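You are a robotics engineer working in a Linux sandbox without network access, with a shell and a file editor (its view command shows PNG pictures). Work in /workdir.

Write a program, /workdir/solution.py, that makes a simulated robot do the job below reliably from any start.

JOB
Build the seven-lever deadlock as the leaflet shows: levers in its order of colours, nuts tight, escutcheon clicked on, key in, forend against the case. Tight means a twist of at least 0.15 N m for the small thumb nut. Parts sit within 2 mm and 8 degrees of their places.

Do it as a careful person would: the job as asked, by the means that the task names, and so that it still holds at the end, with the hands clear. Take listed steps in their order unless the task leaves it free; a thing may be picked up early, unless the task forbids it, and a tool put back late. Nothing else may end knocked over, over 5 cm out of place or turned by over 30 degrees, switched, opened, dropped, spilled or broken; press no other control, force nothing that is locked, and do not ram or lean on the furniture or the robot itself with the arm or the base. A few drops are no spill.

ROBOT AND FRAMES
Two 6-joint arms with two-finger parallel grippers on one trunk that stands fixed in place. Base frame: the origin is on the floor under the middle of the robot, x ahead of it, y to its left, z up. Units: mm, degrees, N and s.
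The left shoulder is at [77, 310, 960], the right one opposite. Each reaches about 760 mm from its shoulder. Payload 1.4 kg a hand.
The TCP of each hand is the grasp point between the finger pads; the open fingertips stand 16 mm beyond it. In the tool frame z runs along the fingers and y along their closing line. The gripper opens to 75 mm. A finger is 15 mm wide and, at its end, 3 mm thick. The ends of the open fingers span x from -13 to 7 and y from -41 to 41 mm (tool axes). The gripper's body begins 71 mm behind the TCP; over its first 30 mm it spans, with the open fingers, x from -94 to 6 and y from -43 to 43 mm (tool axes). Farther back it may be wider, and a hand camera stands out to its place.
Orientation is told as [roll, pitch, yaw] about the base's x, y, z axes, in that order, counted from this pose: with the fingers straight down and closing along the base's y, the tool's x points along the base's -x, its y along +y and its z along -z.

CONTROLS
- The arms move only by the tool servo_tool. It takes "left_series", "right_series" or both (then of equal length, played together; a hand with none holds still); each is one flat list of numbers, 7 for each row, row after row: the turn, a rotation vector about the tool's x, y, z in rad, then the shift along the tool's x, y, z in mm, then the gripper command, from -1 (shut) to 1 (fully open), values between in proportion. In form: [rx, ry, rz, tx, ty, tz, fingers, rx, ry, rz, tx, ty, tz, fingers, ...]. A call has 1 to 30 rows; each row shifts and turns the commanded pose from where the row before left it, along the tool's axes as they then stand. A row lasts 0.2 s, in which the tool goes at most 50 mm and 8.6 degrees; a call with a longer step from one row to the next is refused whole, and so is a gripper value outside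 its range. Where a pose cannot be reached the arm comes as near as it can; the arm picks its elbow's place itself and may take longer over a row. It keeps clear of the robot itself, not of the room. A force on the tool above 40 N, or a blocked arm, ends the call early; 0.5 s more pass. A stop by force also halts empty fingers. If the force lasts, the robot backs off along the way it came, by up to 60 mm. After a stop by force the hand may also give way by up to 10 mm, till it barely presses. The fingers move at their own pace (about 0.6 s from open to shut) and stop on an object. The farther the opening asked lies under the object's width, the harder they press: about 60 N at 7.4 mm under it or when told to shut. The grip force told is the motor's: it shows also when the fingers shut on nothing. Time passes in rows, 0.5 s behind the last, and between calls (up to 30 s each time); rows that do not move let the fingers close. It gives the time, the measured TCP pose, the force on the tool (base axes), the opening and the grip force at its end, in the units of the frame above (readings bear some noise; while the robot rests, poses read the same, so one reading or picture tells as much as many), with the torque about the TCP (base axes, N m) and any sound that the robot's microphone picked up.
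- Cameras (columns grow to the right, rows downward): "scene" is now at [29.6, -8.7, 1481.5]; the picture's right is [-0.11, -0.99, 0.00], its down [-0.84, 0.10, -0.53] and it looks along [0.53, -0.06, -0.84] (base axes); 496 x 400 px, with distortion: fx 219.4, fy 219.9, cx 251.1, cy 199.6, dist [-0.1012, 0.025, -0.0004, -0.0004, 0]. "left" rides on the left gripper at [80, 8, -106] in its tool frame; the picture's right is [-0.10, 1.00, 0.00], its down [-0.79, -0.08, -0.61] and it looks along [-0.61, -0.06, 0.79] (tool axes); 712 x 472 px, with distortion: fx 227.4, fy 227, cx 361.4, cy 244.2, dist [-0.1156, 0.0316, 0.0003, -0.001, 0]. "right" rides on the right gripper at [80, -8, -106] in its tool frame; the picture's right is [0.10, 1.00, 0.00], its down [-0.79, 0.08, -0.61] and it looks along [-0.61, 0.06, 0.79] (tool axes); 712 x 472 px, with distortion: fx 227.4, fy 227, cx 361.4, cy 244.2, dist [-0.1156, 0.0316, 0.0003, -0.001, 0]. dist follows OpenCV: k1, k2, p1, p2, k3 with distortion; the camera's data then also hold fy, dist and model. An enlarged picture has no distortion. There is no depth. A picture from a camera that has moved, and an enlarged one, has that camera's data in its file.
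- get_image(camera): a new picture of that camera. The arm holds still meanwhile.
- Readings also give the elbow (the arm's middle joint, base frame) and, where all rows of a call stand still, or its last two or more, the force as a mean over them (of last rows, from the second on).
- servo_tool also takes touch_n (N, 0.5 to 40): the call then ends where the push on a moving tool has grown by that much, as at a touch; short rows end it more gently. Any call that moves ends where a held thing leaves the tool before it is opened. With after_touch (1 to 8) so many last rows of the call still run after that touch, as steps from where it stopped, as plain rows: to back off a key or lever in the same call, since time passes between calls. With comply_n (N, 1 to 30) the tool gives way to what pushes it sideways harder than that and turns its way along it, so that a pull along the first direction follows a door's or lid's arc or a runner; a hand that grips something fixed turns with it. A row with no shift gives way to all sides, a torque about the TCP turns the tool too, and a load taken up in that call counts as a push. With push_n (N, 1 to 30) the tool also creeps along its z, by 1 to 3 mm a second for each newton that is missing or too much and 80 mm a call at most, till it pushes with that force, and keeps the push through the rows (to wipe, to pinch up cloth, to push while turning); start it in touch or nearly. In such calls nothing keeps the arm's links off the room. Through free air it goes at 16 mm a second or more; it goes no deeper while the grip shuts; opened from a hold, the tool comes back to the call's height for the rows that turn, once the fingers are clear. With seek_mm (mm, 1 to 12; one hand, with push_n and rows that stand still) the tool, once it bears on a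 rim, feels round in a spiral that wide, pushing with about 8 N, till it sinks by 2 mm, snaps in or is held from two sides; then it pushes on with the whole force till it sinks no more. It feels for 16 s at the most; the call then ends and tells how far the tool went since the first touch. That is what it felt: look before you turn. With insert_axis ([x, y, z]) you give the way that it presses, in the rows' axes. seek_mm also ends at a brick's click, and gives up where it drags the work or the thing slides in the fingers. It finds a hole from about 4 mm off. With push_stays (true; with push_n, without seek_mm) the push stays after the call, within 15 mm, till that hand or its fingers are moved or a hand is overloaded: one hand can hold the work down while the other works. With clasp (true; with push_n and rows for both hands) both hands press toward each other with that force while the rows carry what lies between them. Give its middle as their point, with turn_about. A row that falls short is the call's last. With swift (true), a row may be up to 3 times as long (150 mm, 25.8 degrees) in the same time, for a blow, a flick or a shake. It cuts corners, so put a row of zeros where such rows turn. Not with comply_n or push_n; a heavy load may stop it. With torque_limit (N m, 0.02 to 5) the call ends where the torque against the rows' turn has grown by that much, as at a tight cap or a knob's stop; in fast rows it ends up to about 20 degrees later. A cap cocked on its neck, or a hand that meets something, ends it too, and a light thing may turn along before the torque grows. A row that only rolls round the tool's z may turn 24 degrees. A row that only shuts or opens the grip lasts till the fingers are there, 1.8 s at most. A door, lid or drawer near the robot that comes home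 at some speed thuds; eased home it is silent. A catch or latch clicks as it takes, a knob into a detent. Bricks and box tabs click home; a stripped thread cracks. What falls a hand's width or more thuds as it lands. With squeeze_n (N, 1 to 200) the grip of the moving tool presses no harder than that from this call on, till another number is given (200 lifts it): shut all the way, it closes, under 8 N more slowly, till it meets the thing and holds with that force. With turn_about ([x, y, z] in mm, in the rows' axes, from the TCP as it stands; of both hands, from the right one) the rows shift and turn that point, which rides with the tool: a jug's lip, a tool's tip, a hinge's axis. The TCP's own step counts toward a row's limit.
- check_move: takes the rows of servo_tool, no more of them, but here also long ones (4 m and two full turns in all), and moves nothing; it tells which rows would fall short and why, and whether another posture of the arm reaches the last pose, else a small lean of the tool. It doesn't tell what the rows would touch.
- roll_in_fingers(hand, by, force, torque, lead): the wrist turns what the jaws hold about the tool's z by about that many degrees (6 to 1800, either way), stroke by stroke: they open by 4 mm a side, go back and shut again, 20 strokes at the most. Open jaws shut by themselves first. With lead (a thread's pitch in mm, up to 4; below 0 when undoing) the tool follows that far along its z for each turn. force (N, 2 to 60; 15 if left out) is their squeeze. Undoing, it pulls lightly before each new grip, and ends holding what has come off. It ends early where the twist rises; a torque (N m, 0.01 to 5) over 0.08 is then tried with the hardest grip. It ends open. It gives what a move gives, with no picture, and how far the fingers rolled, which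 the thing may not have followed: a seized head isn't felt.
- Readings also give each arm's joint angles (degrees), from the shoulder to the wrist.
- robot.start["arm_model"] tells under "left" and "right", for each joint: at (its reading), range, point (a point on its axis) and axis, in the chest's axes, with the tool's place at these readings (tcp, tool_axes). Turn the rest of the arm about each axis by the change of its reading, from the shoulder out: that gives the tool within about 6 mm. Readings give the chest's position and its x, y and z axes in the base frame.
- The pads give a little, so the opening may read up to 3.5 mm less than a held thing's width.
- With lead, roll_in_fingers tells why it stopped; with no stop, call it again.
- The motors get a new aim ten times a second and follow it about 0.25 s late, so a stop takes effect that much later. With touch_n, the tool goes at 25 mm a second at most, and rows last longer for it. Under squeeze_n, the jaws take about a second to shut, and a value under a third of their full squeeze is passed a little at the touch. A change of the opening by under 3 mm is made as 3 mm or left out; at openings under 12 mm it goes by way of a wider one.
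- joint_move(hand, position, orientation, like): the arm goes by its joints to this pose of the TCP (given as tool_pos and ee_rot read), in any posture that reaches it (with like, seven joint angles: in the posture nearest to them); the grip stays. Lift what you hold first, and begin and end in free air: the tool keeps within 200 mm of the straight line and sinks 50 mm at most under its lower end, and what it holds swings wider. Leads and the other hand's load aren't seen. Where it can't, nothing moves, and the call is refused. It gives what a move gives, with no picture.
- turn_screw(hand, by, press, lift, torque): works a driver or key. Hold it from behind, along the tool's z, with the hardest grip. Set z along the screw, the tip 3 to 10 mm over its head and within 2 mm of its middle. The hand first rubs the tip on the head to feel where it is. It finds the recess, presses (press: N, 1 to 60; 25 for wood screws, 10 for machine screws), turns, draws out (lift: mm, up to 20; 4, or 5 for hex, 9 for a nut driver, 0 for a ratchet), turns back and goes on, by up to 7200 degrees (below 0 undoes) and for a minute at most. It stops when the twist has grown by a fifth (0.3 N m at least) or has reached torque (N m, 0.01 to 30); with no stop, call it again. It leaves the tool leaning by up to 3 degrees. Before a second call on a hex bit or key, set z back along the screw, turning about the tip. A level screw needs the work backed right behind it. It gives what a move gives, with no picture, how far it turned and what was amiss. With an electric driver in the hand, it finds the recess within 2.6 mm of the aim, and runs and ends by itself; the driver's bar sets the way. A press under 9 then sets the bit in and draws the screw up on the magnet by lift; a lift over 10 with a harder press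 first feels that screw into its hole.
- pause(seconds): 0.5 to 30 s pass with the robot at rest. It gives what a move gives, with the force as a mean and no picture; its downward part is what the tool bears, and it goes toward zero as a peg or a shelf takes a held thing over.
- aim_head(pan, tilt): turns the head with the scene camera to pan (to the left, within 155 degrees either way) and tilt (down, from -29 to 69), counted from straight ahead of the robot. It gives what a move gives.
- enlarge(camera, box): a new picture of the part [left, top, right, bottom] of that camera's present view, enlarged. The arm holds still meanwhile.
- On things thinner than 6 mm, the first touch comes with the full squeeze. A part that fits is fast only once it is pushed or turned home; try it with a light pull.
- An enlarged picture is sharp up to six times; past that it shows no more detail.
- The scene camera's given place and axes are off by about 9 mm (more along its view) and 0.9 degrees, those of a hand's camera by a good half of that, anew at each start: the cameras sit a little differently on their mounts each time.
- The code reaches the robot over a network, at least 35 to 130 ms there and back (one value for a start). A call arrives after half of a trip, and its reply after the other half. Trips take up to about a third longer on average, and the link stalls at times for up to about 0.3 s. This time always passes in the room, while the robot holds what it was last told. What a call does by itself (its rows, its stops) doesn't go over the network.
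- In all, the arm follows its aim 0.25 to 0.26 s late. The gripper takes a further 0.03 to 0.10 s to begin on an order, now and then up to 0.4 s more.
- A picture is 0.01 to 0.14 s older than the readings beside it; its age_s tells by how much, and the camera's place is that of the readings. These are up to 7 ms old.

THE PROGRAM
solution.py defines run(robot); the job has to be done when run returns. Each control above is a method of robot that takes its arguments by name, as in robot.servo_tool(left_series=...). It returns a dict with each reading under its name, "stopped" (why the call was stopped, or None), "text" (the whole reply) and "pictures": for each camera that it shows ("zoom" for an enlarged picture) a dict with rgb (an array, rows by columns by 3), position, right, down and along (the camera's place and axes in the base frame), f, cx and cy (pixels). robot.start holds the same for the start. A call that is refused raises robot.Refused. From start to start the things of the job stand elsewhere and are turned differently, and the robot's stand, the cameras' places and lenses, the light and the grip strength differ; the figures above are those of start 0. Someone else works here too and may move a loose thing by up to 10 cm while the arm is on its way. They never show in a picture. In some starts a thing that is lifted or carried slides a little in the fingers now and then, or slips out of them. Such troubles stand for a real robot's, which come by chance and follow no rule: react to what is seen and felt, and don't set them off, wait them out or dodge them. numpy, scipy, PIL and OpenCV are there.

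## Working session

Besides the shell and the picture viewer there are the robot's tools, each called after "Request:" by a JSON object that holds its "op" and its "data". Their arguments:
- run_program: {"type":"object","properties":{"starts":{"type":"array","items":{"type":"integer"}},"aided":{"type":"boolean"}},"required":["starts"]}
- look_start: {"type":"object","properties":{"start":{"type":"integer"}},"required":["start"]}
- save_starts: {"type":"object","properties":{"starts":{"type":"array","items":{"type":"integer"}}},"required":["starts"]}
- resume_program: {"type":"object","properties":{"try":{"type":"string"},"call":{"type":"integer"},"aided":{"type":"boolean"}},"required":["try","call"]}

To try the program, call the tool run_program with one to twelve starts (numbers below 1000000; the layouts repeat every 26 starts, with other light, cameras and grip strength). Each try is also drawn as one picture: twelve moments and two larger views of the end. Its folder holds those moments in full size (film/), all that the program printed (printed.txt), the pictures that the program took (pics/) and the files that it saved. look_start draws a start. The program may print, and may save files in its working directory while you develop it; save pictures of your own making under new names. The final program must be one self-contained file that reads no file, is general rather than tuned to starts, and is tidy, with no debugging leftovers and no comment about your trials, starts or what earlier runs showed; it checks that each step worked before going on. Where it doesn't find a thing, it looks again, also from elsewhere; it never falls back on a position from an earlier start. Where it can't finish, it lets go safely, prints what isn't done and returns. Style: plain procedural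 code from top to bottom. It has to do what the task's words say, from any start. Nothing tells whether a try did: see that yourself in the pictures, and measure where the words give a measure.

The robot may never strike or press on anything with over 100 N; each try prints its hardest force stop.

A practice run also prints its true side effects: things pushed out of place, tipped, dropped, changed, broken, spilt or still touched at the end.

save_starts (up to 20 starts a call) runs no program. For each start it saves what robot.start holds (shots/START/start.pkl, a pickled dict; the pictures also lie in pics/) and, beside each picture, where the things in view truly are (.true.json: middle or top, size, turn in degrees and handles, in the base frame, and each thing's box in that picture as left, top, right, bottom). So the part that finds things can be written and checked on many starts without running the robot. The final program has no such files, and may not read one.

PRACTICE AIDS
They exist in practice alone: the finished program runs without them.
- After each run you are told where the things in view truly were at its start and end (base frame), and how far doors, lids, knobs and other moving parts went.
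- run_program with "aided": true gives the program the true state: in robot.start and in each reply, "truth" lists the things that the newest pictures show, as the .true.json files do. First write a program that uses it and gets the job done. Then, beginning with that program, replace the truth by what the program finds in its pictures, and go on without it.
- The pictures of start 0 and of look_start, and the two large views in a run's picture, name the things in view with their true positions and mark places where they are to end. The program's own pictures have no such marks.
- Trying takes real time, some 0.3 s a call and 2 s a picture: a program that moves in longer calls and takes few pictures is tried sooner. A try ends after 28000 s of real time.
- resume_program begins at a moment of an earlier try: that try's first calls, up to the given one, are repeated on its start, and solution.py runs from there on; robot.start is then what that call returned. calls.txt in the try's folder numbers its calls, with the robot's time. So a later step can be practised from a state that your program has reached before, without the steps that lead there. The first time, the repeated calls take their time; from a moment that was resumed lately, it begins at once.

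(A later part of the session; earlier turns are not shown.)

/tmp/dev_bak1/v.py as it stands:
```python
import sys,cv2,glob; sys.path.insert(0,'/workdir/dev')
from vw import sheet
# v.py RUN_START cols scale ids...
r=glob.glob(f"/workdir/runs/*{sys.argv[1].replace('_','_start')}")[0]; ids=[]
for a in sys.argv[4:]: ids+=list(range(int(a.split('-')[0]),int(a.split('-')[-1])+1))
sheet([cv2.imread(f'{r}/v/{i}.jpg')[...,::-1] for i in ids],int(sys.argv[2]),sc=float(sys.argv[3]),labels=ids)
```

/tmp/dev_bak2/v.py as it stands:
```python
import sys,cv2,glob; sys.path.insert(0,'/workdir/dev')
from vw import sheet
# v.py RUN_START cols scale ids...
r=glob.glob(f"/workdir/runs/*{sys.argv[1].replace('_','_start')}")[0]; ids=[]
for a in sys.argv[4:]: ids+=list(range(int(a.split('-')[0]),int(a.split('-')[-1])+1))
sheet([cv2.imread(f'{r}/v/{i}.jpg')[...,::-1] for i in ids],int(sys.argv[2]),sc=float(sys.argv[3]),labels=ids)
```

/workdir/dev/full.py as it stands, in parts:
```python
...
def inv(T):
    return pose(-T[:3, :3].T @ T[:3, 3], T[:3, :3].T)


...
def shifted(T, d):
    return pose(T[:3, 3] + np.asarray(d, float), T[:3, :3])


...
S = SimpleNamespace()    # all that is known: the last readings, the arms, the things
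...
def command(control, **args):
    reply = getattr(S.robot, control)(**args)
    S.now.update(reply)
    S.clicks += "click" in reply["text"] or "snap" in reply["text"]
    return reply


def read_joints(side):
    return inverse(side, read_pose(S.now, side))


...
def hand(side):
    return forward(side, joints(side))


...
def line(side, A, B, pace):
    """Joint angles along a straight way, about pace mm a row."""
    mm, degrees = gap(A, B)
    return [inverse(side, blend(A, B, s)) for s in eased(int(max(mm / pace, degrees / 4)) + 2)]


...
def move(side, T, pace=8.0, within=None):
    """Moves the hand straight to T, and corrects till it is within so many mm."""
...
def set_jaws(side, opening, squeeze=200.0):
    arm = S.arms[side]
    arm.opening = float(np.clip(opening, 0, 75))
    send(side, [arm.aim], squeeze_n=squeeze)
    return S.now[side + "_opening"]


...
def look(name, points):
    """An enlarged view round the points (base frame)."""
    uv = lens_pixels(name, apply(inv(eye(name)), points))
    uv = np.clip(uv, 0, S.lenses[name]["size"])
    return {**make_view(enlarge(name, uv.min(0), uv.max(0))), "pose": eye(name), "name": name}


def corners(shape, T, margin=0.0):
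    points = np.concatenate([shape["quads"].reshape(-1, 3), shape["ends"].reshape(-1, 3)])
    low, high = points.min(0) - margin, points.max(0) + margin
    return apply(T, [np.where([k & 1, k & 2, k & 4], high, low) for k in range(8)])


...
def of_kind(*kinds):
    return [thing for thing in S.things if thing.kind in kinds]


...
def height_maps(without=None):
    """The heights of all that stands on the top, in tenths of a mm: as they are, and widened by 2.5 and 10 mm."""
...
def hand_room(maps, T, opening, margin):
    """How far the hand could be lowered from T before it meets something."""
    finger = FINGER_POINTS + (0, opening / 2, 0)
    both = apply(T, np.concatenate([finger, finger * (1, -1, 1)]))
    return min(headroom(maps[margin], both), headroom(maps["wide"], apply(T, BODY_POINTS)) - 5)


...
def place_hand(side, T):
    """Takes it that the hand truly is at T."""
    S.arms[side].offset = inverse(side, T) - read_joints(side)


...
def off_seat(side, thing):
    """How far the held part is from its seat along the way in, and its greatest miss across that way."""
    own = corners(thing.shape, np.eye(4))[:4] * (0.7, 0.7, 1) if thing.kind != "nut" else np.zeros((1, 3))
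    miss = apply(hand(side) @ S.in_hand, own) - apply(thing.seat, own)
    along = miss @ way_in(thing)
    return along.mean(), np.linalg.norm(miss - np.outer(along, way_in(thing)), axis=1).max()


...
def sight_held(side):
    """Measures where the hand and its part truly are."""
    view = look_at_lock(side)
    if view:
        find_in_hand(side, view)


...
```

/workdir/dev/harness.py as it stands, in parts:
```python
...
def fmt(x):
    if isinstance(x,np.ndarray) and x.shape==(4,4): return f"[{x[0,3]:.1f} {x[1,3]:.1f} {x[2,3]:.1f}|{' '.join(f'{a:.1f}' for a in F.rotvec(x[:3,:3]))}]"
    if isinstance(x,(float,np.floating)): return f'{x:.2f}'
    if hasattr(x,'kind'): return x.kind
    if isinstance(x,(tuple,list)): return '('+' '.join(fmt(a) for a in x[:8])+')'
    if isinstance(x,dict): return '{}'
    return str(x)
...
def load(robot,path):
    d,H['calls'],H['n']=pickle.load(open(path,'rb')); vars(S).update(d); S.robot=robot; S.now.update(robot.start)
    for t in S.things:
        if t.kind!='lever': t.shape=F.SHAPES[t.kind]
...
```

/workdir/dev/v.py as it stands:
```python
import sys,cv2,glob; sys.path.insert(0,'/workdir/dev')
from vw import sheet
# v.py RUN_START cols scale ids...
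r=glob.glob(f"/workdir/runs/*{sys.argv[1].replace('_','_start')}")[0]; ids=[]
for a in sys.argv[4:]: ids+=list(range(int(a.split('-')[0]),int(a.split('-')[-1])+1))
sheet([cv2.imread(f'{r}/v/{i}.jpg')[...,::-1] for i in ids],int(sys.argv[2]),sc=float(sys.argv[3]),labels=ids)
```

```bash
cd /workdir; for s in 1 8 11 9; do echo == $s; awk '/plan escutcheon/{f=1} /CHECKPOINT escutcheon/{f=0} f' runs/028_start$s/log.txt | grep -E ' peck | plan | gripped|before' | cut -d' ' -f3- | cut -c1-90 | awk 'NR<=12 || /before/' ; done; awk '$1>=257 && $1<=316' runs/028_start8/log.txt | grep -v " lock " | cut -d' ' -f1,3- | cut -c1-120
```

```text
== 1
v127 plan escutcheon right [0.0 0.4 22.5|127.3 -127.3 -0.0] 0.00 0.00 39.60 None
v128 gripped 21.30 21.60
v131 peck 0 0.10 [-1.0 -1.0 3.1|0.3 -0.5 0.2]
v132 peck 1 -0.29 [0.1 1.4 2.7|0.5 -0.2 -0.0]
v133 peck 2 -0.61 [-0.1 -0.2 2.4|0.2 -0.2 -0.1]
v134 peck 3 -0.70 [-0.4 0.5 2.3|-0.0 -0.2 0.3]
v135 peck 4 -0.83 [-0.3 -0.4 2.2|0.1 -0.1 -0.2]
v136 peck 5 -1.15 [-0.6 0.7 1.8|0.1 -0.1 -0.3]
v137 peck 6 -1.13 [-0.5 0.9 1.9|0.2 0.1 -0.1]
v138 peck 7 -1.08 [0.0 -0.9 1.9|-0.1 0.1 0.2]
v139 peck 8 -0.61 [0.1 0.5 2.4|0.0 0.3 -0.4]
v140 peck 9 -0.68 [-1.2 0.6 2.3|0.3 0.1 0.0]
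v193 before release 0 (0.11 1.14)
== 8
v148 plan escutcheon right [-0.0 -3.7 23.2|-114.0 114.0 24.2] 1.12 0.00 39.60 None
v149 gripped 21.10 21.60
v152 peck 0 -0.19 [-2.0 -2.5 2.8|0.6 -0.0 0.6]
v153 peck 1 -0.24 [-1.4 -1.6 2.8|0.8 0.3 0.2]
v154 peck 2 -0.37 [-1.6 1.1 2.6|0.5 0.4 0.2]
v155 peck 3 -0.64 [-0.2 -0.4 2.4|0.3 0.3 -0.1]
v156 peck 4 -0.53 [2.0 0.4 2.5|0.4 -0.2 -0.2]
v157 peck 5 -0.57 [0.4 0.7 2.4|0.5 -0.0 -0.1]
v158 peck 6 -0.57 [0.4 0.2 2.4|0.3 -0.2 -0.2]
v159 peck 7 -0.71 [-0.8 0.9 2.3|0.4 -0.1 -0.1]
v160 peck 8 -0.60 [0.2 0.2 2.4|0.5 0.1 0.0]
v161 peck 9 -0.57 [-1.3 1.1 2.4|0.7 0.2 -0.0]
v197 before release 0 (-0.14 2.30)
== 11
v152 plan escutcheon right [-0.0 -1.3 23.1|-122.0 122.0 10.7] 0.40 0.00 39.60 None
v153 plan escutcheon right [0.0 0.4 22.5|127.3 -127.3 -0.0] 0.00 0.00 39.60 None
v154 gripped 21.10 21.60
v157 peck 0 1.77 [-0.2 0.3 4.8|1.2 -0.2 -0.1]
v158 peck 1 -0.54 [0.1 -1.3 2.5|0.2 -0.1 0.4]
v159 peck 2 -0.45 [0.1 0.1 2.5|0.3 -0.2 -0.0]
v160 peck 3 -0.65 [0.5 0.2 2.3|0.1 0.1 0.2]
v161 peck 4 -0.80 [-0.0 0.5 2.2|0.2 -0.1 0.2]
v162 peck 5 -0.12 [1.2 -1.7 2.9|0.1 0.2 -0.0]
v163 peck 6 -0.73 [0.2 0.3 2.3|0.1 -0.2 -0.2]
v164 peck 7 -0.46 [-1.0 -0.7 2.5|0.3 0.2 0.4]
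v165 peck 8 -0.34 [2.0 -1.2 2.7|0.1 -0.3 -0.4]
v179 before release 0 (-0.41 1.65)
== 9
v137 plan escutcheon right [-0.0 -3.7 23.2|-114.0 114.0 24.2] 1.12 0.00 39.60 None
v138 plan escutcheon right [-0.0 3.7 23.2|114.0 114.0 -24.2] 1.12 inf 39.60 [360.0 0.0 740
v139 gripped 20.70 21.60
v140 plan escutcheon right [-0.0 -2.5 23.3|-118.1 118.1 17.7] 0.68 0.00 39.60 None
v141 gripped 21.10 21.60
v144 peck 0 0.81 [0.5 -1.9 3.8|-0.3 0.2 -0.1]
v145 peck 1 0.71 [0.9 0.6 3.7|-0.3 -0.1 -0.1]
v146 peck 2 0.69 [-1.3 1.1 3.7|-0.1 0.4 -0.3]
v147 peck 3 -1.51 [-0.7 -0.6 1.5|0.0 0.2 0.1]
v147 before release 0 (1.49 0.34)
257 v75 seated lever 0.75 0.75 [0.1 0.2 0.2|0.1 -0.2 1.0]
257 v75 CHECKPOINT lever real 692
257 v75 plan cover left [-3.7 0.0 15.2|0.0 156.0 0.0] 1.12 0.80 75 None
259 v76 locate cover (0.52 0.49) [0.4 2.7 0.4|0.0 0.4 -0.5]
261 v76 at grip [0.2 -0.5 0.2|-0.0 0.2 -0.1]
262 v76 gripped 57.40 58
264 v77 in hand cover 0.34 [1.6 -1.1 1.7|-0.2 -0.4 0.7]
266 v78 in hand cover 0.16 [-1.9 -1.6 0.2|-0.2 -0.5 3.8]
268 v79 in hand cover 0.13 [-0.5 0.0 -0.4|-0.0 -0.3 0.2]
268 v79 peck 0 30.25 [55.6 -9.3 45.3|-0.3 -10.7 -2.9]
270 v80 in hand cover 0.16 [-5.3 2.5 0.5|0.9 -0.0 -3.0]
270 v80 peck 1 -11.82 [-41.9 9.5 3.3|-0.3 -2.0 3.7]
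272 v81 in hand cover 0.17 [-0.3 0.4 -0.3|0.3 -0.4 0.5]
272 v81 peck 2 -11.15 [-39.2 9.6 3.9|0.9 3.5 2.6]
274 v82 in hand cover 0.16 [0.2 -0.5 -1.4|0.5 1.9 -0.0]
274 v82 peck 3 -10.96 [-40.2 9.6 4.1|1.7 9.8 1.9]
276 v83 in hand cover 0.22 [-4.4 -1.1 -1.6|-0.0 0.6 -1.6]
276 v83 peck 4 -10.61 [-42.0 8.2 4.5|2.1 14.9 2.8]
278 v84 in hand cover 0.22 [-1.4 -0.8 -0.6|-0.8 -0.7 0.4]
278 v84 peck 5 -9.93 [-41.8 9.3 5.2|2.2 20.0 1.6]
280 v85 in hand cover 0.20 [0.1 0.0 0.6|0.1 0.2 0.3]
280 v85 peck 6 -9.53 [-41.9 9.2 5.6|2.2 25.9 1.2]
282 v86 in hand cover 0.21 [-0.2 -1.0 -0.2|0.3 -0.0 -0.3]
282 v86 peck 7 -9.27 [-41.5 8.3 5.8|1.5 31.1 1.5]
284 v87 in hand cover 0.22 [4.0 1.7 0.0|-0.0 -0.5 -3.5]
284 v87 peck 8 -9.48 [-42.2 -8.1 5.6|-0.6 36.8 2.6]
286 v88 in hand cover 0.23 [4.2 0.3 0.3|0.8 -0.3 -0.7]
286 v88 peck 9 -9.43 [-41.9 -8.8 5.7|0.4 38.4 1.7]
287 v88 ! servo_tool stopped in row 5 (left hand): the arm was blocked; the commanded pose is now the measured one 
288 v89 in hand cover 0.19 [5.0 6.1 0.7|-0.6 0.3 -3.6]
288 v89 peck 10 -4.51 [-41.2 -21.5 10.6|0.9 44.6 0.7]
289 v89 ! servo_tool stopped in row 5 (left hand): the force on the tool passed its limit at 44 N (the readings are from
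290 v90 in hand cover 0.21 [4.7 4.7 0.6|-0.8 0.8 -2.9]
290 v90 peck 11 -5.07 [-40.3 -19.2 10.0|1.5 43.8 2.4]
291 v90 ! servo_tool stopped in row 7 (left hand): the force on the tool passed its limit at 52 N (the readings are from
292 v91 in hand cover 0.15 [5.6 5.9 0.7|-1.0 -0.3 -3.5]
292 v91 peck 12 -5.18 [-39.6 -22.3 9.9|2.3 45.0 0.7]
293 v91 ! servo_tool stopped in row 11 (left hand): the held thing left the tool; the commanded pose is now the measured
293 v91 SLIPPED cover [392.4 -150.1 766.3|-0.4 1.5 -101.8]
315 v93 found again cover 0.65 [383.1 -14.0 740.7|0.0 0.0 -71.2] [-131.0 -36.4 -27.7|1.1 -0.9 30.6]
315 v93 plan cover left [-2.5 0.0 16.5|0.0 163.0 0.0] 0.68 0.00 75 None
```

```bash
cd /workdir; python3 dev/v.py 28_8 3 0.62 76 77 78 79 80 81 86 89 93;  awk '$1>=264 && $1<=274' runs/028_start8/log.txt | grep " lock " | cut -c1-100
```

```text
266 545s v78 lock 0.59 [-5.9 3.4 0.4|0.0 0.2 0.6]
268 549s v79 lock 0.60 [-1.5 0.5 -0.8|-0.0 0.2 0.1]
270 553s v80 lock 0.41 [3.1 -1.3 -0.8|0.2 0.9 -0.3]
272 562s v81 lock 0.41 [4.5 -2.6 -0.4|-0.4 -0.3 -0.5]
274 570s v82 lock 0.39 [3.0 -1.1 0.2|-0.3 -0.8 -0.1]
```

View /workdir/pics/m.png

```text
read_image /workdir/pics/m.png failed: ret.returncode=1, ret.stderr=b'convert: the picture is 4173x1809 pixels; each side may be at most 4096\n'
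```

```bash
cd /workdir; cat dev/v.py; python3 -c "
import cv2; im=cv2.imread('pics/m.png'); cv2.imwrite('pics/m.png',cv2.resize(im,None,fx=.36,fy=.36,interpolation=cv2.INTER_AREA))"
```

```text
import sys,cv2,glob; sys.path.insert(0,'/workdir/dev')
from vw import sheet
# v.py RUN_START cols scale ids...
r=glob.glob(f"/workdir/runs/*{sys.argv[1].replace('_','_start')}")[0]; ids=[]
for a in sys.argv[4:]: ids+=list(range(int(a.split('-')[0]),int(a.split('-')[-1])+1))
sheet([cv2.imread(f'{r}/v/{i}.jpg')[...,::-1] for i in ids],int(sys.argv[2]),sc=float(sys.argv[3]),labels=ids)
```

View /workdir/pics/m.png

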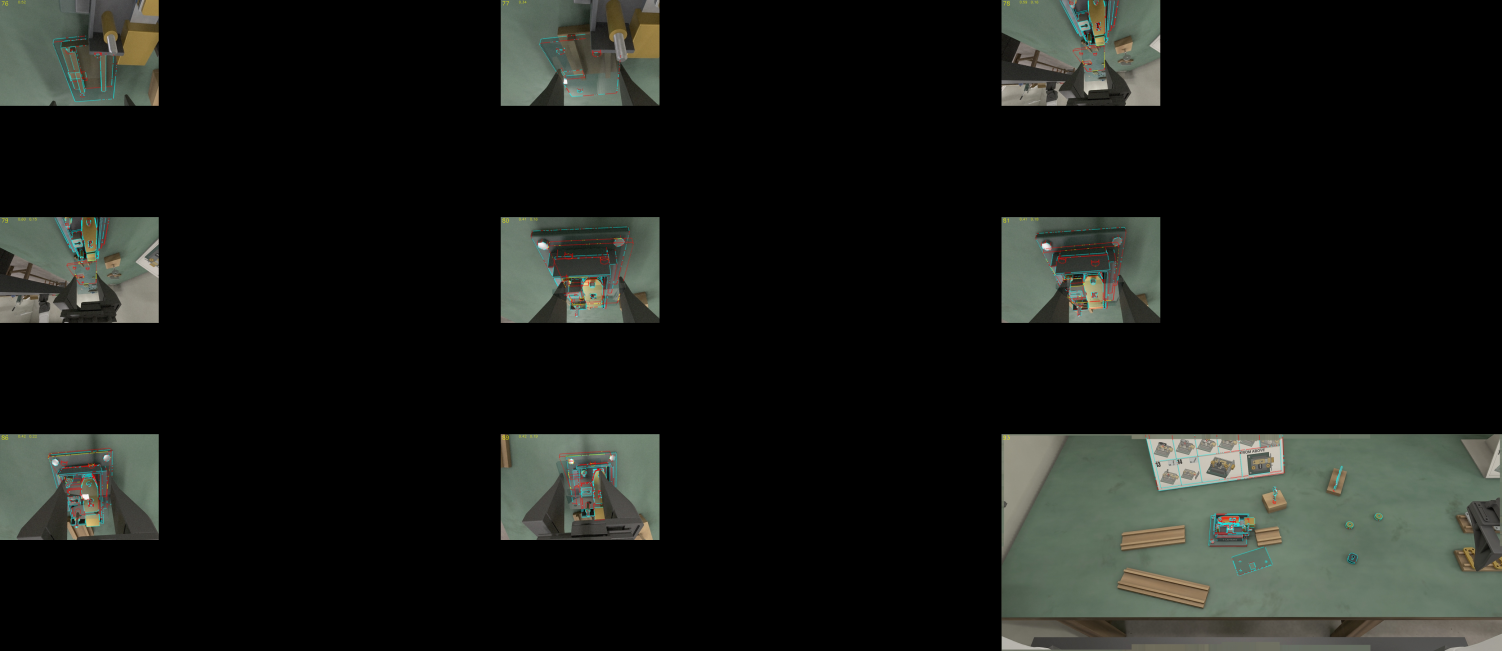

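```bash
cd /workdir; python3 dev/v.py 28_8 2 1.0 76 77 78 80; awk '$1>=260 && $1<=271' runs/028_start8/glide.txt | cut -c1-250
```

```text
260 l 4 F q [ 40.00  60.00  58.00  43.00  75.00 -38.00] sag [ 0.80  1.00  2.80  0.10 -0.10 -0.00] err [-0.01 -0.16  0.17  0.05  0.08  0.08] lag [-0.24  0.16  0.16  0.07 -0.15 -0.48] mm [-0.30  0.60  0.50] f [ 1.00 -2.00  0.00]
261 l 6 F q [ 40.00  62.00  59.00  41.00  75.00 -38.00] sag [ 1.00  1.00  2.90 -0.00 -0.10 -0.10] err [ 0.08  0.06 -0.09  0.15  0.17  0.14] lag [-0.30 -0.01  0.39 -0.07 -0.28 -0.57] mm [-0.50  0.00 -0.30] f [-1.00 -0.00  0.00]
263 l 6 F q [ 40.00  61.00  59.00  42.00  74.00 -39.00] sag [ 1.50  0.90  5.10 -0.10 -0.20 -0.00] err [ 0.04  0.43  0.24 -0.39 -0.01 -0.04] lag [-0.30 -1.15 -0.59  0.93 -0.17 -0.46] mm [-1.00  0.30 -4.80] f [ 0.00  0.00 -1.00]
265 l 13 F q [ 31.00  49.00  67.00  47.00  60.00 -59.00] sag [ 5.10 20.00 -3.60  4.00 -0.30  1.80] err [ 2.53 -0.72 -1.03 -3.63 -9.16  0.82] lag [-2.84  0.75  0.83  4.07  8.95 -1.31] mm [ -8.10 -51.70  19.40] f [ 1.00 -8.00  1.00]
267 l 14 C q [ 31.00  48.00  68.00  46.00  60.00 -58.00] sag [ 5.10 20.00 -3.60  4.00 -0.30  1.80] err [ 2.55 -1.54 -1.13 -3.12 -9.08  2.24] lag [-3.74  2.45  0.88  4.45 12.66 -2.47] mm [ -8.90 -51.70  26.30] f [-3.00 -8.00  7.00]
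269 l 14 C q [ 23.00  48.00  76.00  45.00  68.00 -62.00] sag [ 5.10 20.00 -3.60  4.00 -0.30  1.80] err [ 0.20 -1.21 -1.45  1.77 -0.76  1.57] lag [-1.41  2.22  1.06 -0.73  4.46 -1.78] mm [ 1.20 -5.30 15.80] f [ 0.00 -3.00  8.00]
271 l 14 C q [ 25.00  50.00  73.00  48.00  72.00 -62.00] sag [ 5.10 20.00 -3.60  4.00 -0.30  1.80] err [-1.44 -1.54 -1.37  3.59  3.33  0.54] lag [ 0.24  2.52  1.06 -2.31  0.26 -0.72] mm [  7.20  20.80  16.20] f [  1.00   1.00  11.00]
```

View /workdir/pics/m.png

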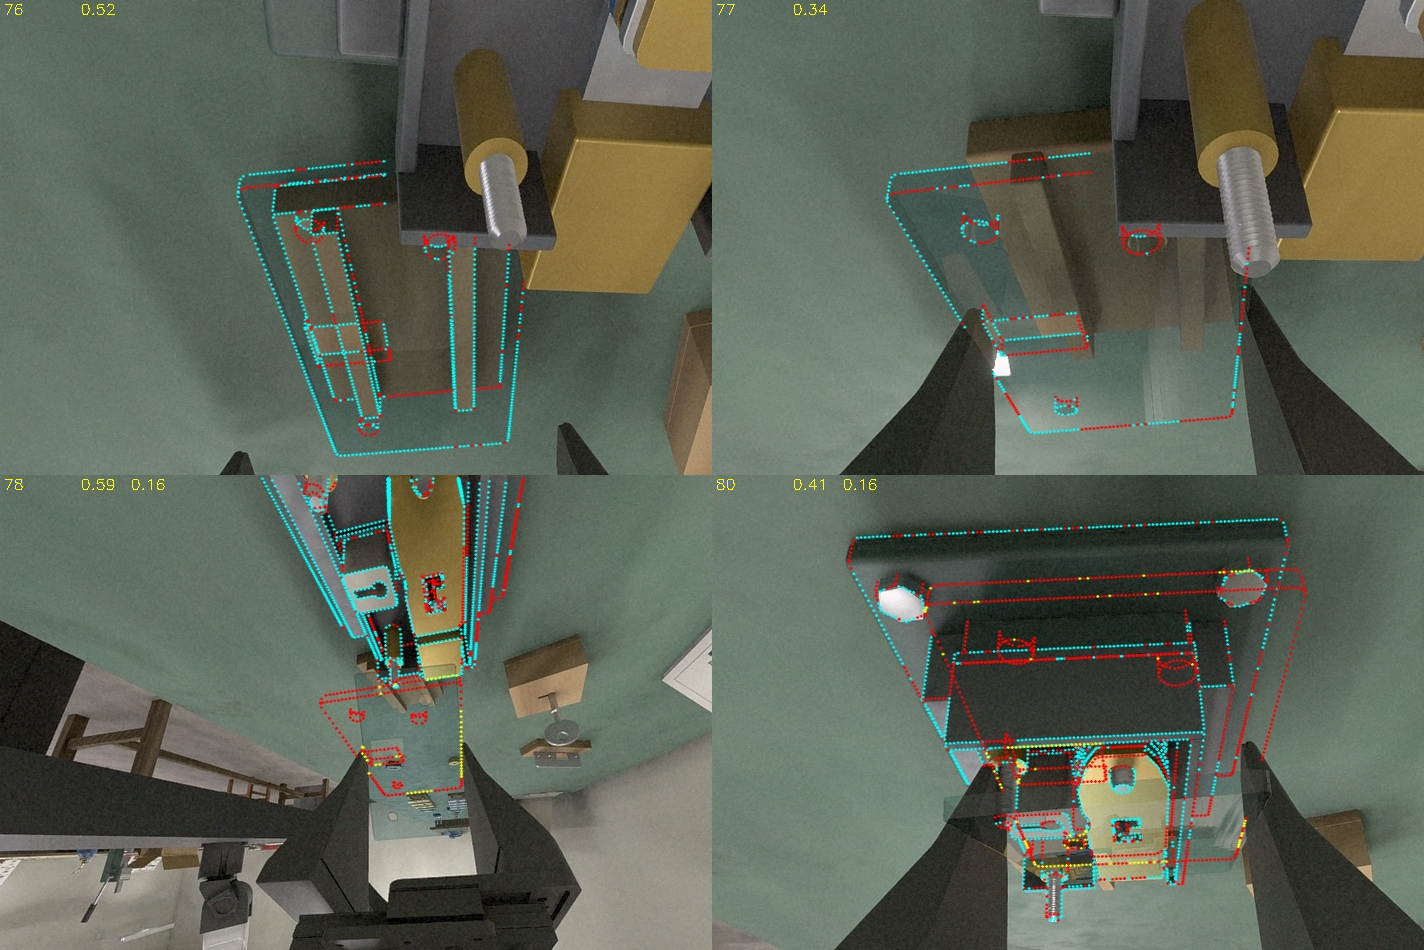

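```bash
cd /workdir; cat > /tmp/a.py <<'EOF'
import re,sys,numpy as np,cv2
im=np.full((420,1260,3),255,np.uint8)
for j,s in enumerate((1,8,11)):
    on=False; P=[]
    for l in open(f'runs/028_start{s}/log.txt'):
        if 'plan escutcheon' in l: on=True
        if 'CHECKPOINT escutcheon' in l: on=False
        if on and ' peck ' in l: P.append([float(x) for x in re.findall(r'-?\d+\.\d+',l.split('[')[1])])
    P=np.array(P); print(s,'z',P[:,2].round(1).tolist()); print('last',P[-1])
    for k in range(-3,4): cv2.line(im,(420*j+210+60*k,0),(420*j+210+60*k,420),(220,220,220)); cv2.line(im,(420*j,210+60*k),(420*j+420,210+60*k),(220,220,220))
    for p in P: cv2.putText(im,f'{p[2]:.1f}',(int(420*j+200+60*p[0]),int(214-60*p[1])),0,.4,(0,0,255) if p[2]<1.6 else (0,140,0) if p[2]<2.15 else (0,0,0),1)
cv2.imwrite('pics/m2.png',im)
EOF
python3 /tmp/a.py; grep -h "in hand cover" runs/02[68]_start*/log.txt | awk '{printf "%s ",$7}'; echo; awk '$1>=540 && $1<=556' runs/028_start1/glide.txt | cut -d']' -f5- | cut -c1-100;  python3 dev/v.py 28_1 2 1.0 133 136 193 194
```

```text
1 z [3.1, 2.7, 2.4, 2.3, 2.2, 1.8, 1.9, 1.9, 2.4, 2.3, 2.5, 1.9, 2.3, 2.4, 2.5, 1.9, 2.4, 2.5, 2.5, 1.8, 1.8, 2.5, 1.9, 2.4, 2.5, 2.5, 2.5, 1.8, 1.8, 1.9, 2.0, 2.0, 2.6, 2.0, 2.0, 2.5, 2.1, 2.6, 2.6, 2.5, 2.7, 2.7, 2.7, 2.7, 2.6, 2.6, 2.2, 2.2, 2.9, 2.8, 2.3, 2.1, 1.9, 2.6, 2.1, 2.1, 2.7, 2.1, 2.7, 0.1]
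last [0.1 1.1 0.1 0.1 0.5 0.4]
8 z [2.8, 2.8, 2.6, 2.4, 2.5, 2.4, 2.4, 2.3, 2.4, 2.4, 2.4, 2.4, 2.4, 2.4, 2.3, 2.5, 2.5, 2.2, 2.4, 2.4, 2.3, 2.3, 2.2, 2.1, 2.3, 2.3, 2.4, 2.2, 2.1, 2.3, 2.2, 2.3, 2.4, 2.4, 2.4, 2.4, 2.5, 2.4, 2.2, 2.2, 2.6, 2.4, 2.3, -0.1]
last [-0.4  2.2 -0.1  0.3  0.2 -0.4]
11 z [4.8, 2.5, 2.5, 2.3, 2.2, 2.9, 2.3, 2.5, 2.7, 2.7, 2.2, 2.7, 2.7, 2.6, 2.5, 2.4, 4.7, 2.4, 2.5, 1.7, 2.3, -0.4]
last [-0.   1.6 -0.4  0.2  0.1  0.1]
0.71 0.59 0.65 0.66 0.51 0.26 0.41 0.38 0.42 0.46 0.58 0.43 0.40 0.43 0.45 0.54 0.48 0.48 0.44 0.63 0.54 0.56 0.53 0.61 0.62 0.57 0.60 0.53 0.65 0.64 0.62 0.58 0.56 0.58 0.59 0.58 0.58 0.60 0.51 0.34 0.16 0.13 0.16 0.17 0.16 0.22 0.22 0.20 0.21 0.22 0.23 0.19 0.21 0.15 0.42 0.43 0.47 0.47 0.60 0.52 0.54 0.59 
 mm [ 0.50 -1.10  3.10] f [-0.00  0.00  1.00]
 mm [-0.00 -1.20  3.10] f [ 0.00 -0.00  2.00]
 mm [ 0.80 -0.70  3.30] f [ 1.00  1.00  2.00]
 mm [ 0.10 -1.40  2.90] f [-1.00 -1.00  2.00]
 mm [ 0.70  0.20  2.90] f [-0.00 -1.00  4.00]
 mm [ 0.50 -0.80  2.20] f [-6.00 -4.00  0.00]
 mm [ 0.90 -0.20  2.90] f [-1.00  0.00  1.00]
 mm [ 1.00  0.40  3.40] f [-1.00 -0.00  2.00]
```

View /workdir/pics/m2.png

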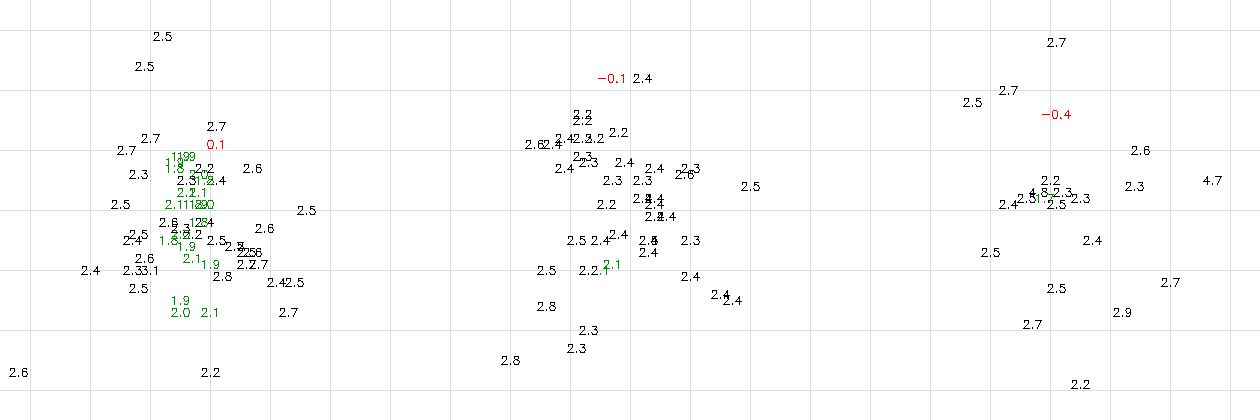

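View /workdir/pics/m.png

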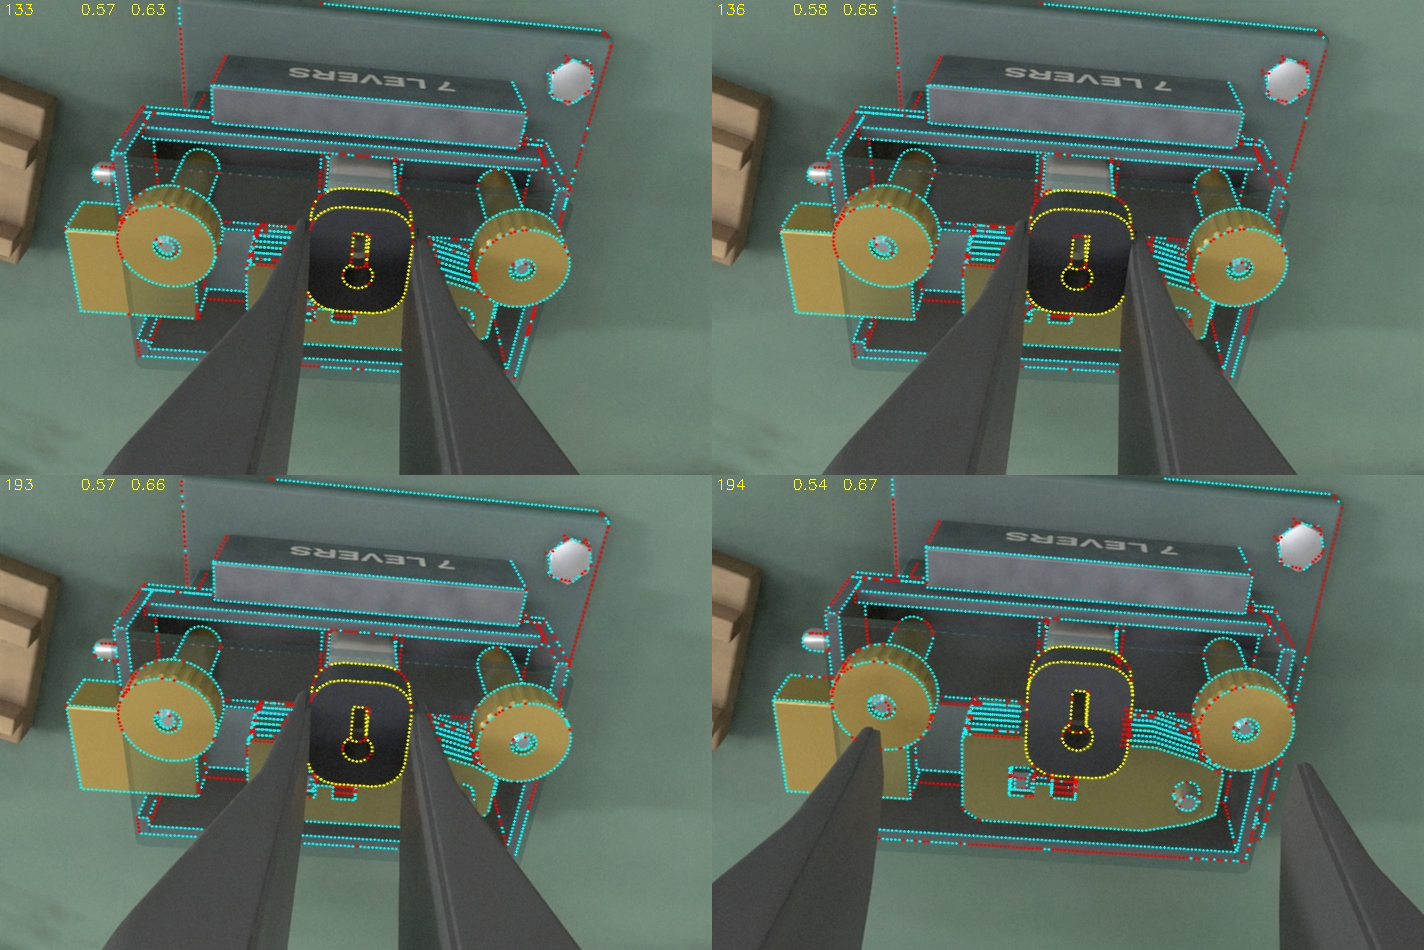

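```bash
cd /workdir; grep -h CHECKPOINT runs/028_start1/log.txt | tail -1; grep -h "plan lever" runs/02[4-8]_start*/log.txt | grep None | awk '{print $7}' | sort | uniq -c | sort -rn | head -20 | tr '\n' ';'; cat > solution.py <<'EOF'
import sys; sys.path.insert(0,'/workdir/dev')
from harness import *
import pickle
@guard
def run(robot):
    load(robot,'/workdir/runs/028_start11/cp_294.pkl')
    side='left'; arm=S.arms[side]; t=[t for t in S.order if not t.built][0]
    v=pickle.load(open('/workdir/runs/028_start11/v/79.pkl','rb'))
    F.place_hand(side,v['pose']@F.inv(arm.mount)); arm.aim=F.read_joints(side); arm.opening=0.0
    S.in_hand=arm.mount@[f for f in v['fits'] if f[0]<400][0][1]; S.held=t; S.width=22.9
    print(S.now['left_opening'],S.now['left_wrist_force'])
    F.sight_held(side); print(F.off_seat(side,t), fmt(F.inv(F.of_kind('case')[0].pose)@F.hand(side)))
    maps=F.height_maps(); S.held=None
    print([(s,round(F.hand_room(maps,F.hand(side),23.5+s,'tight'),2)) for s in (0,3,4.5,6.5,9.5,13.5)])
    for o in (26.5,29.6,32.7,35.8):
        print(o,F.set_jaws(side,o),S.now['left_wrist_force'],S.now['stopped']); F.look(side,F.corners(t.shape,t.seat,10))
EOF
```

```text
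736 1772s v210 CHECKPOINT forend real 2107
     91 [-0.0;     11 [0.0;      2 [-9.3;
```

Request:
{"op": "resume_program", "data": {"try": "028_start11", "call": 328, "aided": true}}

```text
start 11: the program ran to its end; ended at 705 s after 9 calls; force stops 1, the hardest at 522 N; side effects: none; picture: runs/029_start11/film.png
truly, at the start (base frame, mm): deadlock slide middle [267.0, -150.0, 751.0], turned -170.0 degrees; key guide middle [239.0, -441.0, 751.0], turned -116.0 degrees; deadlock lever middle [196.0, 157.0, 759.0], turned 176.0 degrees; deadlock lever middle [400.0, 192.0, 759.0], turned -157.0 degrees; deadlock lever middle [208.0, 272.0, 759.0], turned 175.0 degrees; deadlock lever middle [451.0, 87.0, 759.0], turned -152.0 degrees; deadlock lever middle [190.0, 99.0, 759.0], turned 171.0 degrees; deadlock lever middle [202.0, 214.0, 759.0], turned 175.0 degrees; deadlock lever middle [426.0, 139.0, 759.0], turned -152.0 degrees; deadlock cover middle [362.0, -249.0, 760.0], turned -102.0 degrees; deadlock key middle [470.0, -228.0, 781.0], turned -80.0 degrees; deadlock forend middle [459.0, -403.0, 763.0], turned -104.0 degrees; small thumb nut middle [286.0, -374.0, 745.0], turned 47.0 degrees; small thumb nut middle [235.0, -362.0, 745.0], turned -161.0 degrees; keyhole escutcheon middle [484.0, -296.0, 746.0], turned 171.0 degrees; cover rest middle [362.0, -249.0, 749.0], turned -102.0 degrees
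truly, at the end (base frame, mm): deadlock slide middle [395.0, -69.0, 776.0], turned -90.0 degrees; key guide middle [281.0, -660.0, 749.0], turned -78.0 degrees; deadlock lever middle [396.0, -46.0, 770.0], turned -89.0 degrees; deadlock lever middle [394.0, -46.0, 773.0], turned -91.0 degrees; deadlock lever middle [394.0, -46.0, 775.0], turned -91.0 degrees; deadlock lever middle [451.0, 87.0, 759.0], turned -152.0 degrees; deadlock lever middle [394.0, -46.0, 781.0], turned -92.0 degrees; deadlock lever middle [203.0, 213.0, 759.0], turned 176.0 degrees; deadlock lever middle [395.0, -46.0, 778.0], turned -91.0 degrees; deadlock cover middle [362.0, -249.0, 760.0], turned -102.0 degrees; deadlock key middle [470.0, -228.0, 781.0], turned -80.0 degrees; deadlock forend middle [459.0, -403.0, 763.0], turned -104.0 degrees; small thumb nut middle [286.0, -374.0, 745.0], turned 47.0 degrees; small thumb nut middle [235.0, -362.0, 745.0], turned -161.0 degrees; keyhole escutcheon middle [484.0, -296.0, 746.0], turned 171.0 degrees; short lever rest middle [425.0, 139.0, 749.0], turned -64.0 degrees
22.9 [0.5, 1.5, 0.1]
(np.float64(4.103130586894508), np.float64(0.6164369984204108)) [-18.8 10.0 59.8|0.4 171.1 0.2]
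[(0, np.float64(4.17)), (3, np.float64(-2.09)), (4.5, np.float64(-4.37)), (6.5, np.float64(-4.37)), (9.5, np.float64(-4.37)), (13.5, np.float64(-4.06))]
26.5 33.2 [0.2, -0.8, -0.6] stopped in row 1 (left hand): the force on the tool passed its limit at 522 N (the readings are from after the stop); the commanded pose is now the measured one
29.6 29.4 [-0.3, 0.4, -0.3] None
32.7 32.2 [0.1, -0.2, 0.0] None
35.8 35.3 [-0.5, 2.0, -0.2] None
```

```bash
cd /workdir; python3 - <<'EOF'
s=open('solution.py').read()
i=s.index("    maps=F.height_maps(); S.held=None")
s=s[:i]+'''    maps=F.height_maps(); 
    F.move(side,F.shifted(F.hand(side),(0,0,4.2)),3); F.sight_held(side); print(F.off_seat(side,t), fmt(F.inv(F.of_kind('case')[0].pose)@F.hand(side)))
    S.held=None
    print([(s,round(F.hand_room(maps,F.hand(side),23.5+s,'tight'),2)) for s in (0,3,4.5,6.5,9.5,13.5)])
    for o in (26.5,29.6,32.7,35.8):
        print(o,F.set_jaws(side,o),S.now['left_wrist_force'],S.now['stopped']); F.look(side,F.corners(t.shape,t.seat,10))
'''
open('solution.py','w').write(s)
EOF
python3 dev/v.py 29_11 2 1.0 73 74
```

```text
(no output)
```

Request:
{"op": "resume_program", "data": {"try": "028_start11", "call": 328, "aided": true}}

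```text
start 11: the program ran to its end; ended at 706 s after 11 calls; force stops 1, the hardest at 65 N; side effects: none; picture: runs/030_start11/film.png
truly, at the start (base frame, mm): deadlock slide middle [267.0, -150.0, 751.0], turned -170.0 degrees; key guide middle [239.0, -441.0, 751.0], turned -116.0 degrees; deadlock lever middle [196.0, 157.0, 759.0], turned 176.0 degrees; deadlock lever middle [400.0, 192.0, 759.0], turned -157.0 degrees; deadlock lever middle [208.0, 272.0, 759.0], turned 175.0 degrees; deadlock lever middle [451.0, 87.0, 759.0], turned -152.0 degrees; deadlock lever middle [190.0, 99.0, 759.0], turned 171.0 degrees; deadlock lever middle [202.0, 214.0, 759.0], turned 175.0 degrees; deadlock lever middle [426.0, 139.0, 759.0], turned -152.0 degrees; deadlock cover middle [362.0, -249.0, 760.0], turned -102.0 degrees; deadlock key middle [470.0, -228.0, 781.0], turned -80.0 degrees; deadlock forend middle [459.0, -403.0, 763.0], turned -104.0 degrees; small thumb nut middle [286.0, -374.0, 745.0], turned 47.0 degrees; small thumb nut middle [235.0, -362.0, 745.0], turned -161.0 degrees; keyhole escutcheon middle [484.0, -296.0, 746.0], turned 171.0 degrees; cover rest middle [362.0, -249.0, 749.0], turned -102.0 degrees
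truly, at the end (base frame, mm): deadlock slide middle [395.0, -69.0, 776.0], turned -90.0 degrees; key guide middle [368.0, -51.0, 779.0], turned -90.0 degrees; deadlock lever middle [396.0, -46.0, 770.0], turned -87.0 degrees; deadlock lever middle [396.0, -46.0, 773.0], turned -87.0 degrees; deadlock lever middle [396.0, -46.0, 775.0], turned -88.0 degrees; deadlock lever middle [451.0, 87.0, 759.0], turned -152.0 degrees; deadlock lever middle [396.0, -46.0, 781.0], turned -88.0 degrees; deadlock lever middle [203.0, 213.0, 759.0], turned 176.0 degrees; deadlock lever middle [395.0, -46.0, 778.0], turned -89.0 degrees; deadlock cover middle [362.0, -249.0, 760.0], turned -102.0 degrees; deadlock key middle [470.0, -228.0, 781.0], turned -80.0 degrees; deadlock forend middle [459.0, -403.0, 763.0], turned -104.0 degrees; small thumb nut middle [286.0, -374.0, 745.0], turned 47.0 degrees; small thumb nut middle [235.0, -362.0, 745.0], turned -161.0 degrees; keyhole escutcheon middle [484.0, -296.0, 746.0], turned 171.0 degrees; short lever rest middle [425.0, 139.0, 749.0], turned -64.0 degrees
22.9 [0.5, 1.5, 0.1]
(np.float64(4.077391682724851), np.float64(0.5929280017789889)) [-18.8 10.0 59.8|0.4 171.1 0.2]
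(np.float64(4.704594163898406), np.float64(0.7506040057636837)) [-19.0 10.3 60.3|-0.1 170.8 0.2]
[(0, np.float64(4.68)), (3, np.float64(-2.93)), (4.5, np.float64(-3.85)), (6.5, np.float64(-3.85)), (9.5, np.float64(-3.85)), (13.5, np.float64(-3.25))]
26.5 31.3 [-4.1, 3.1, 0.2] stopped in row 1 (left hand): the force on the tool passed its limit at 65 N (the readings are from after the stop); the commanded pose is now the measured one
29.6 31.3 [0.3, -0.5, 0.6] None
32.7 31.3 [0.8, 0.8, 0.5] None
35.8 35.3 [0.9, -1.0, 4.2] None
```

View /workdir/pics/m.png

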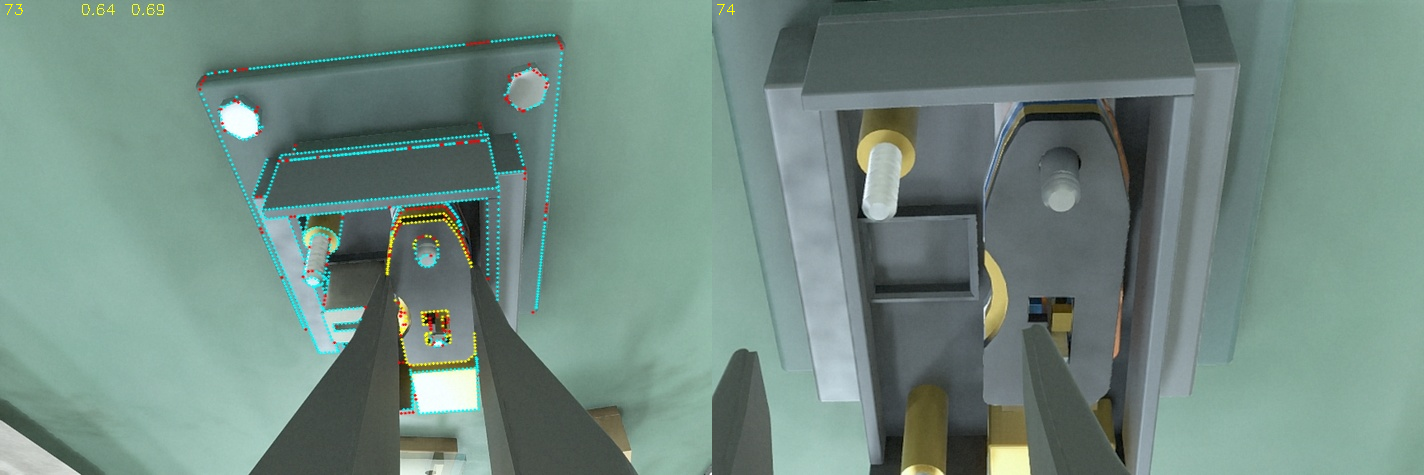

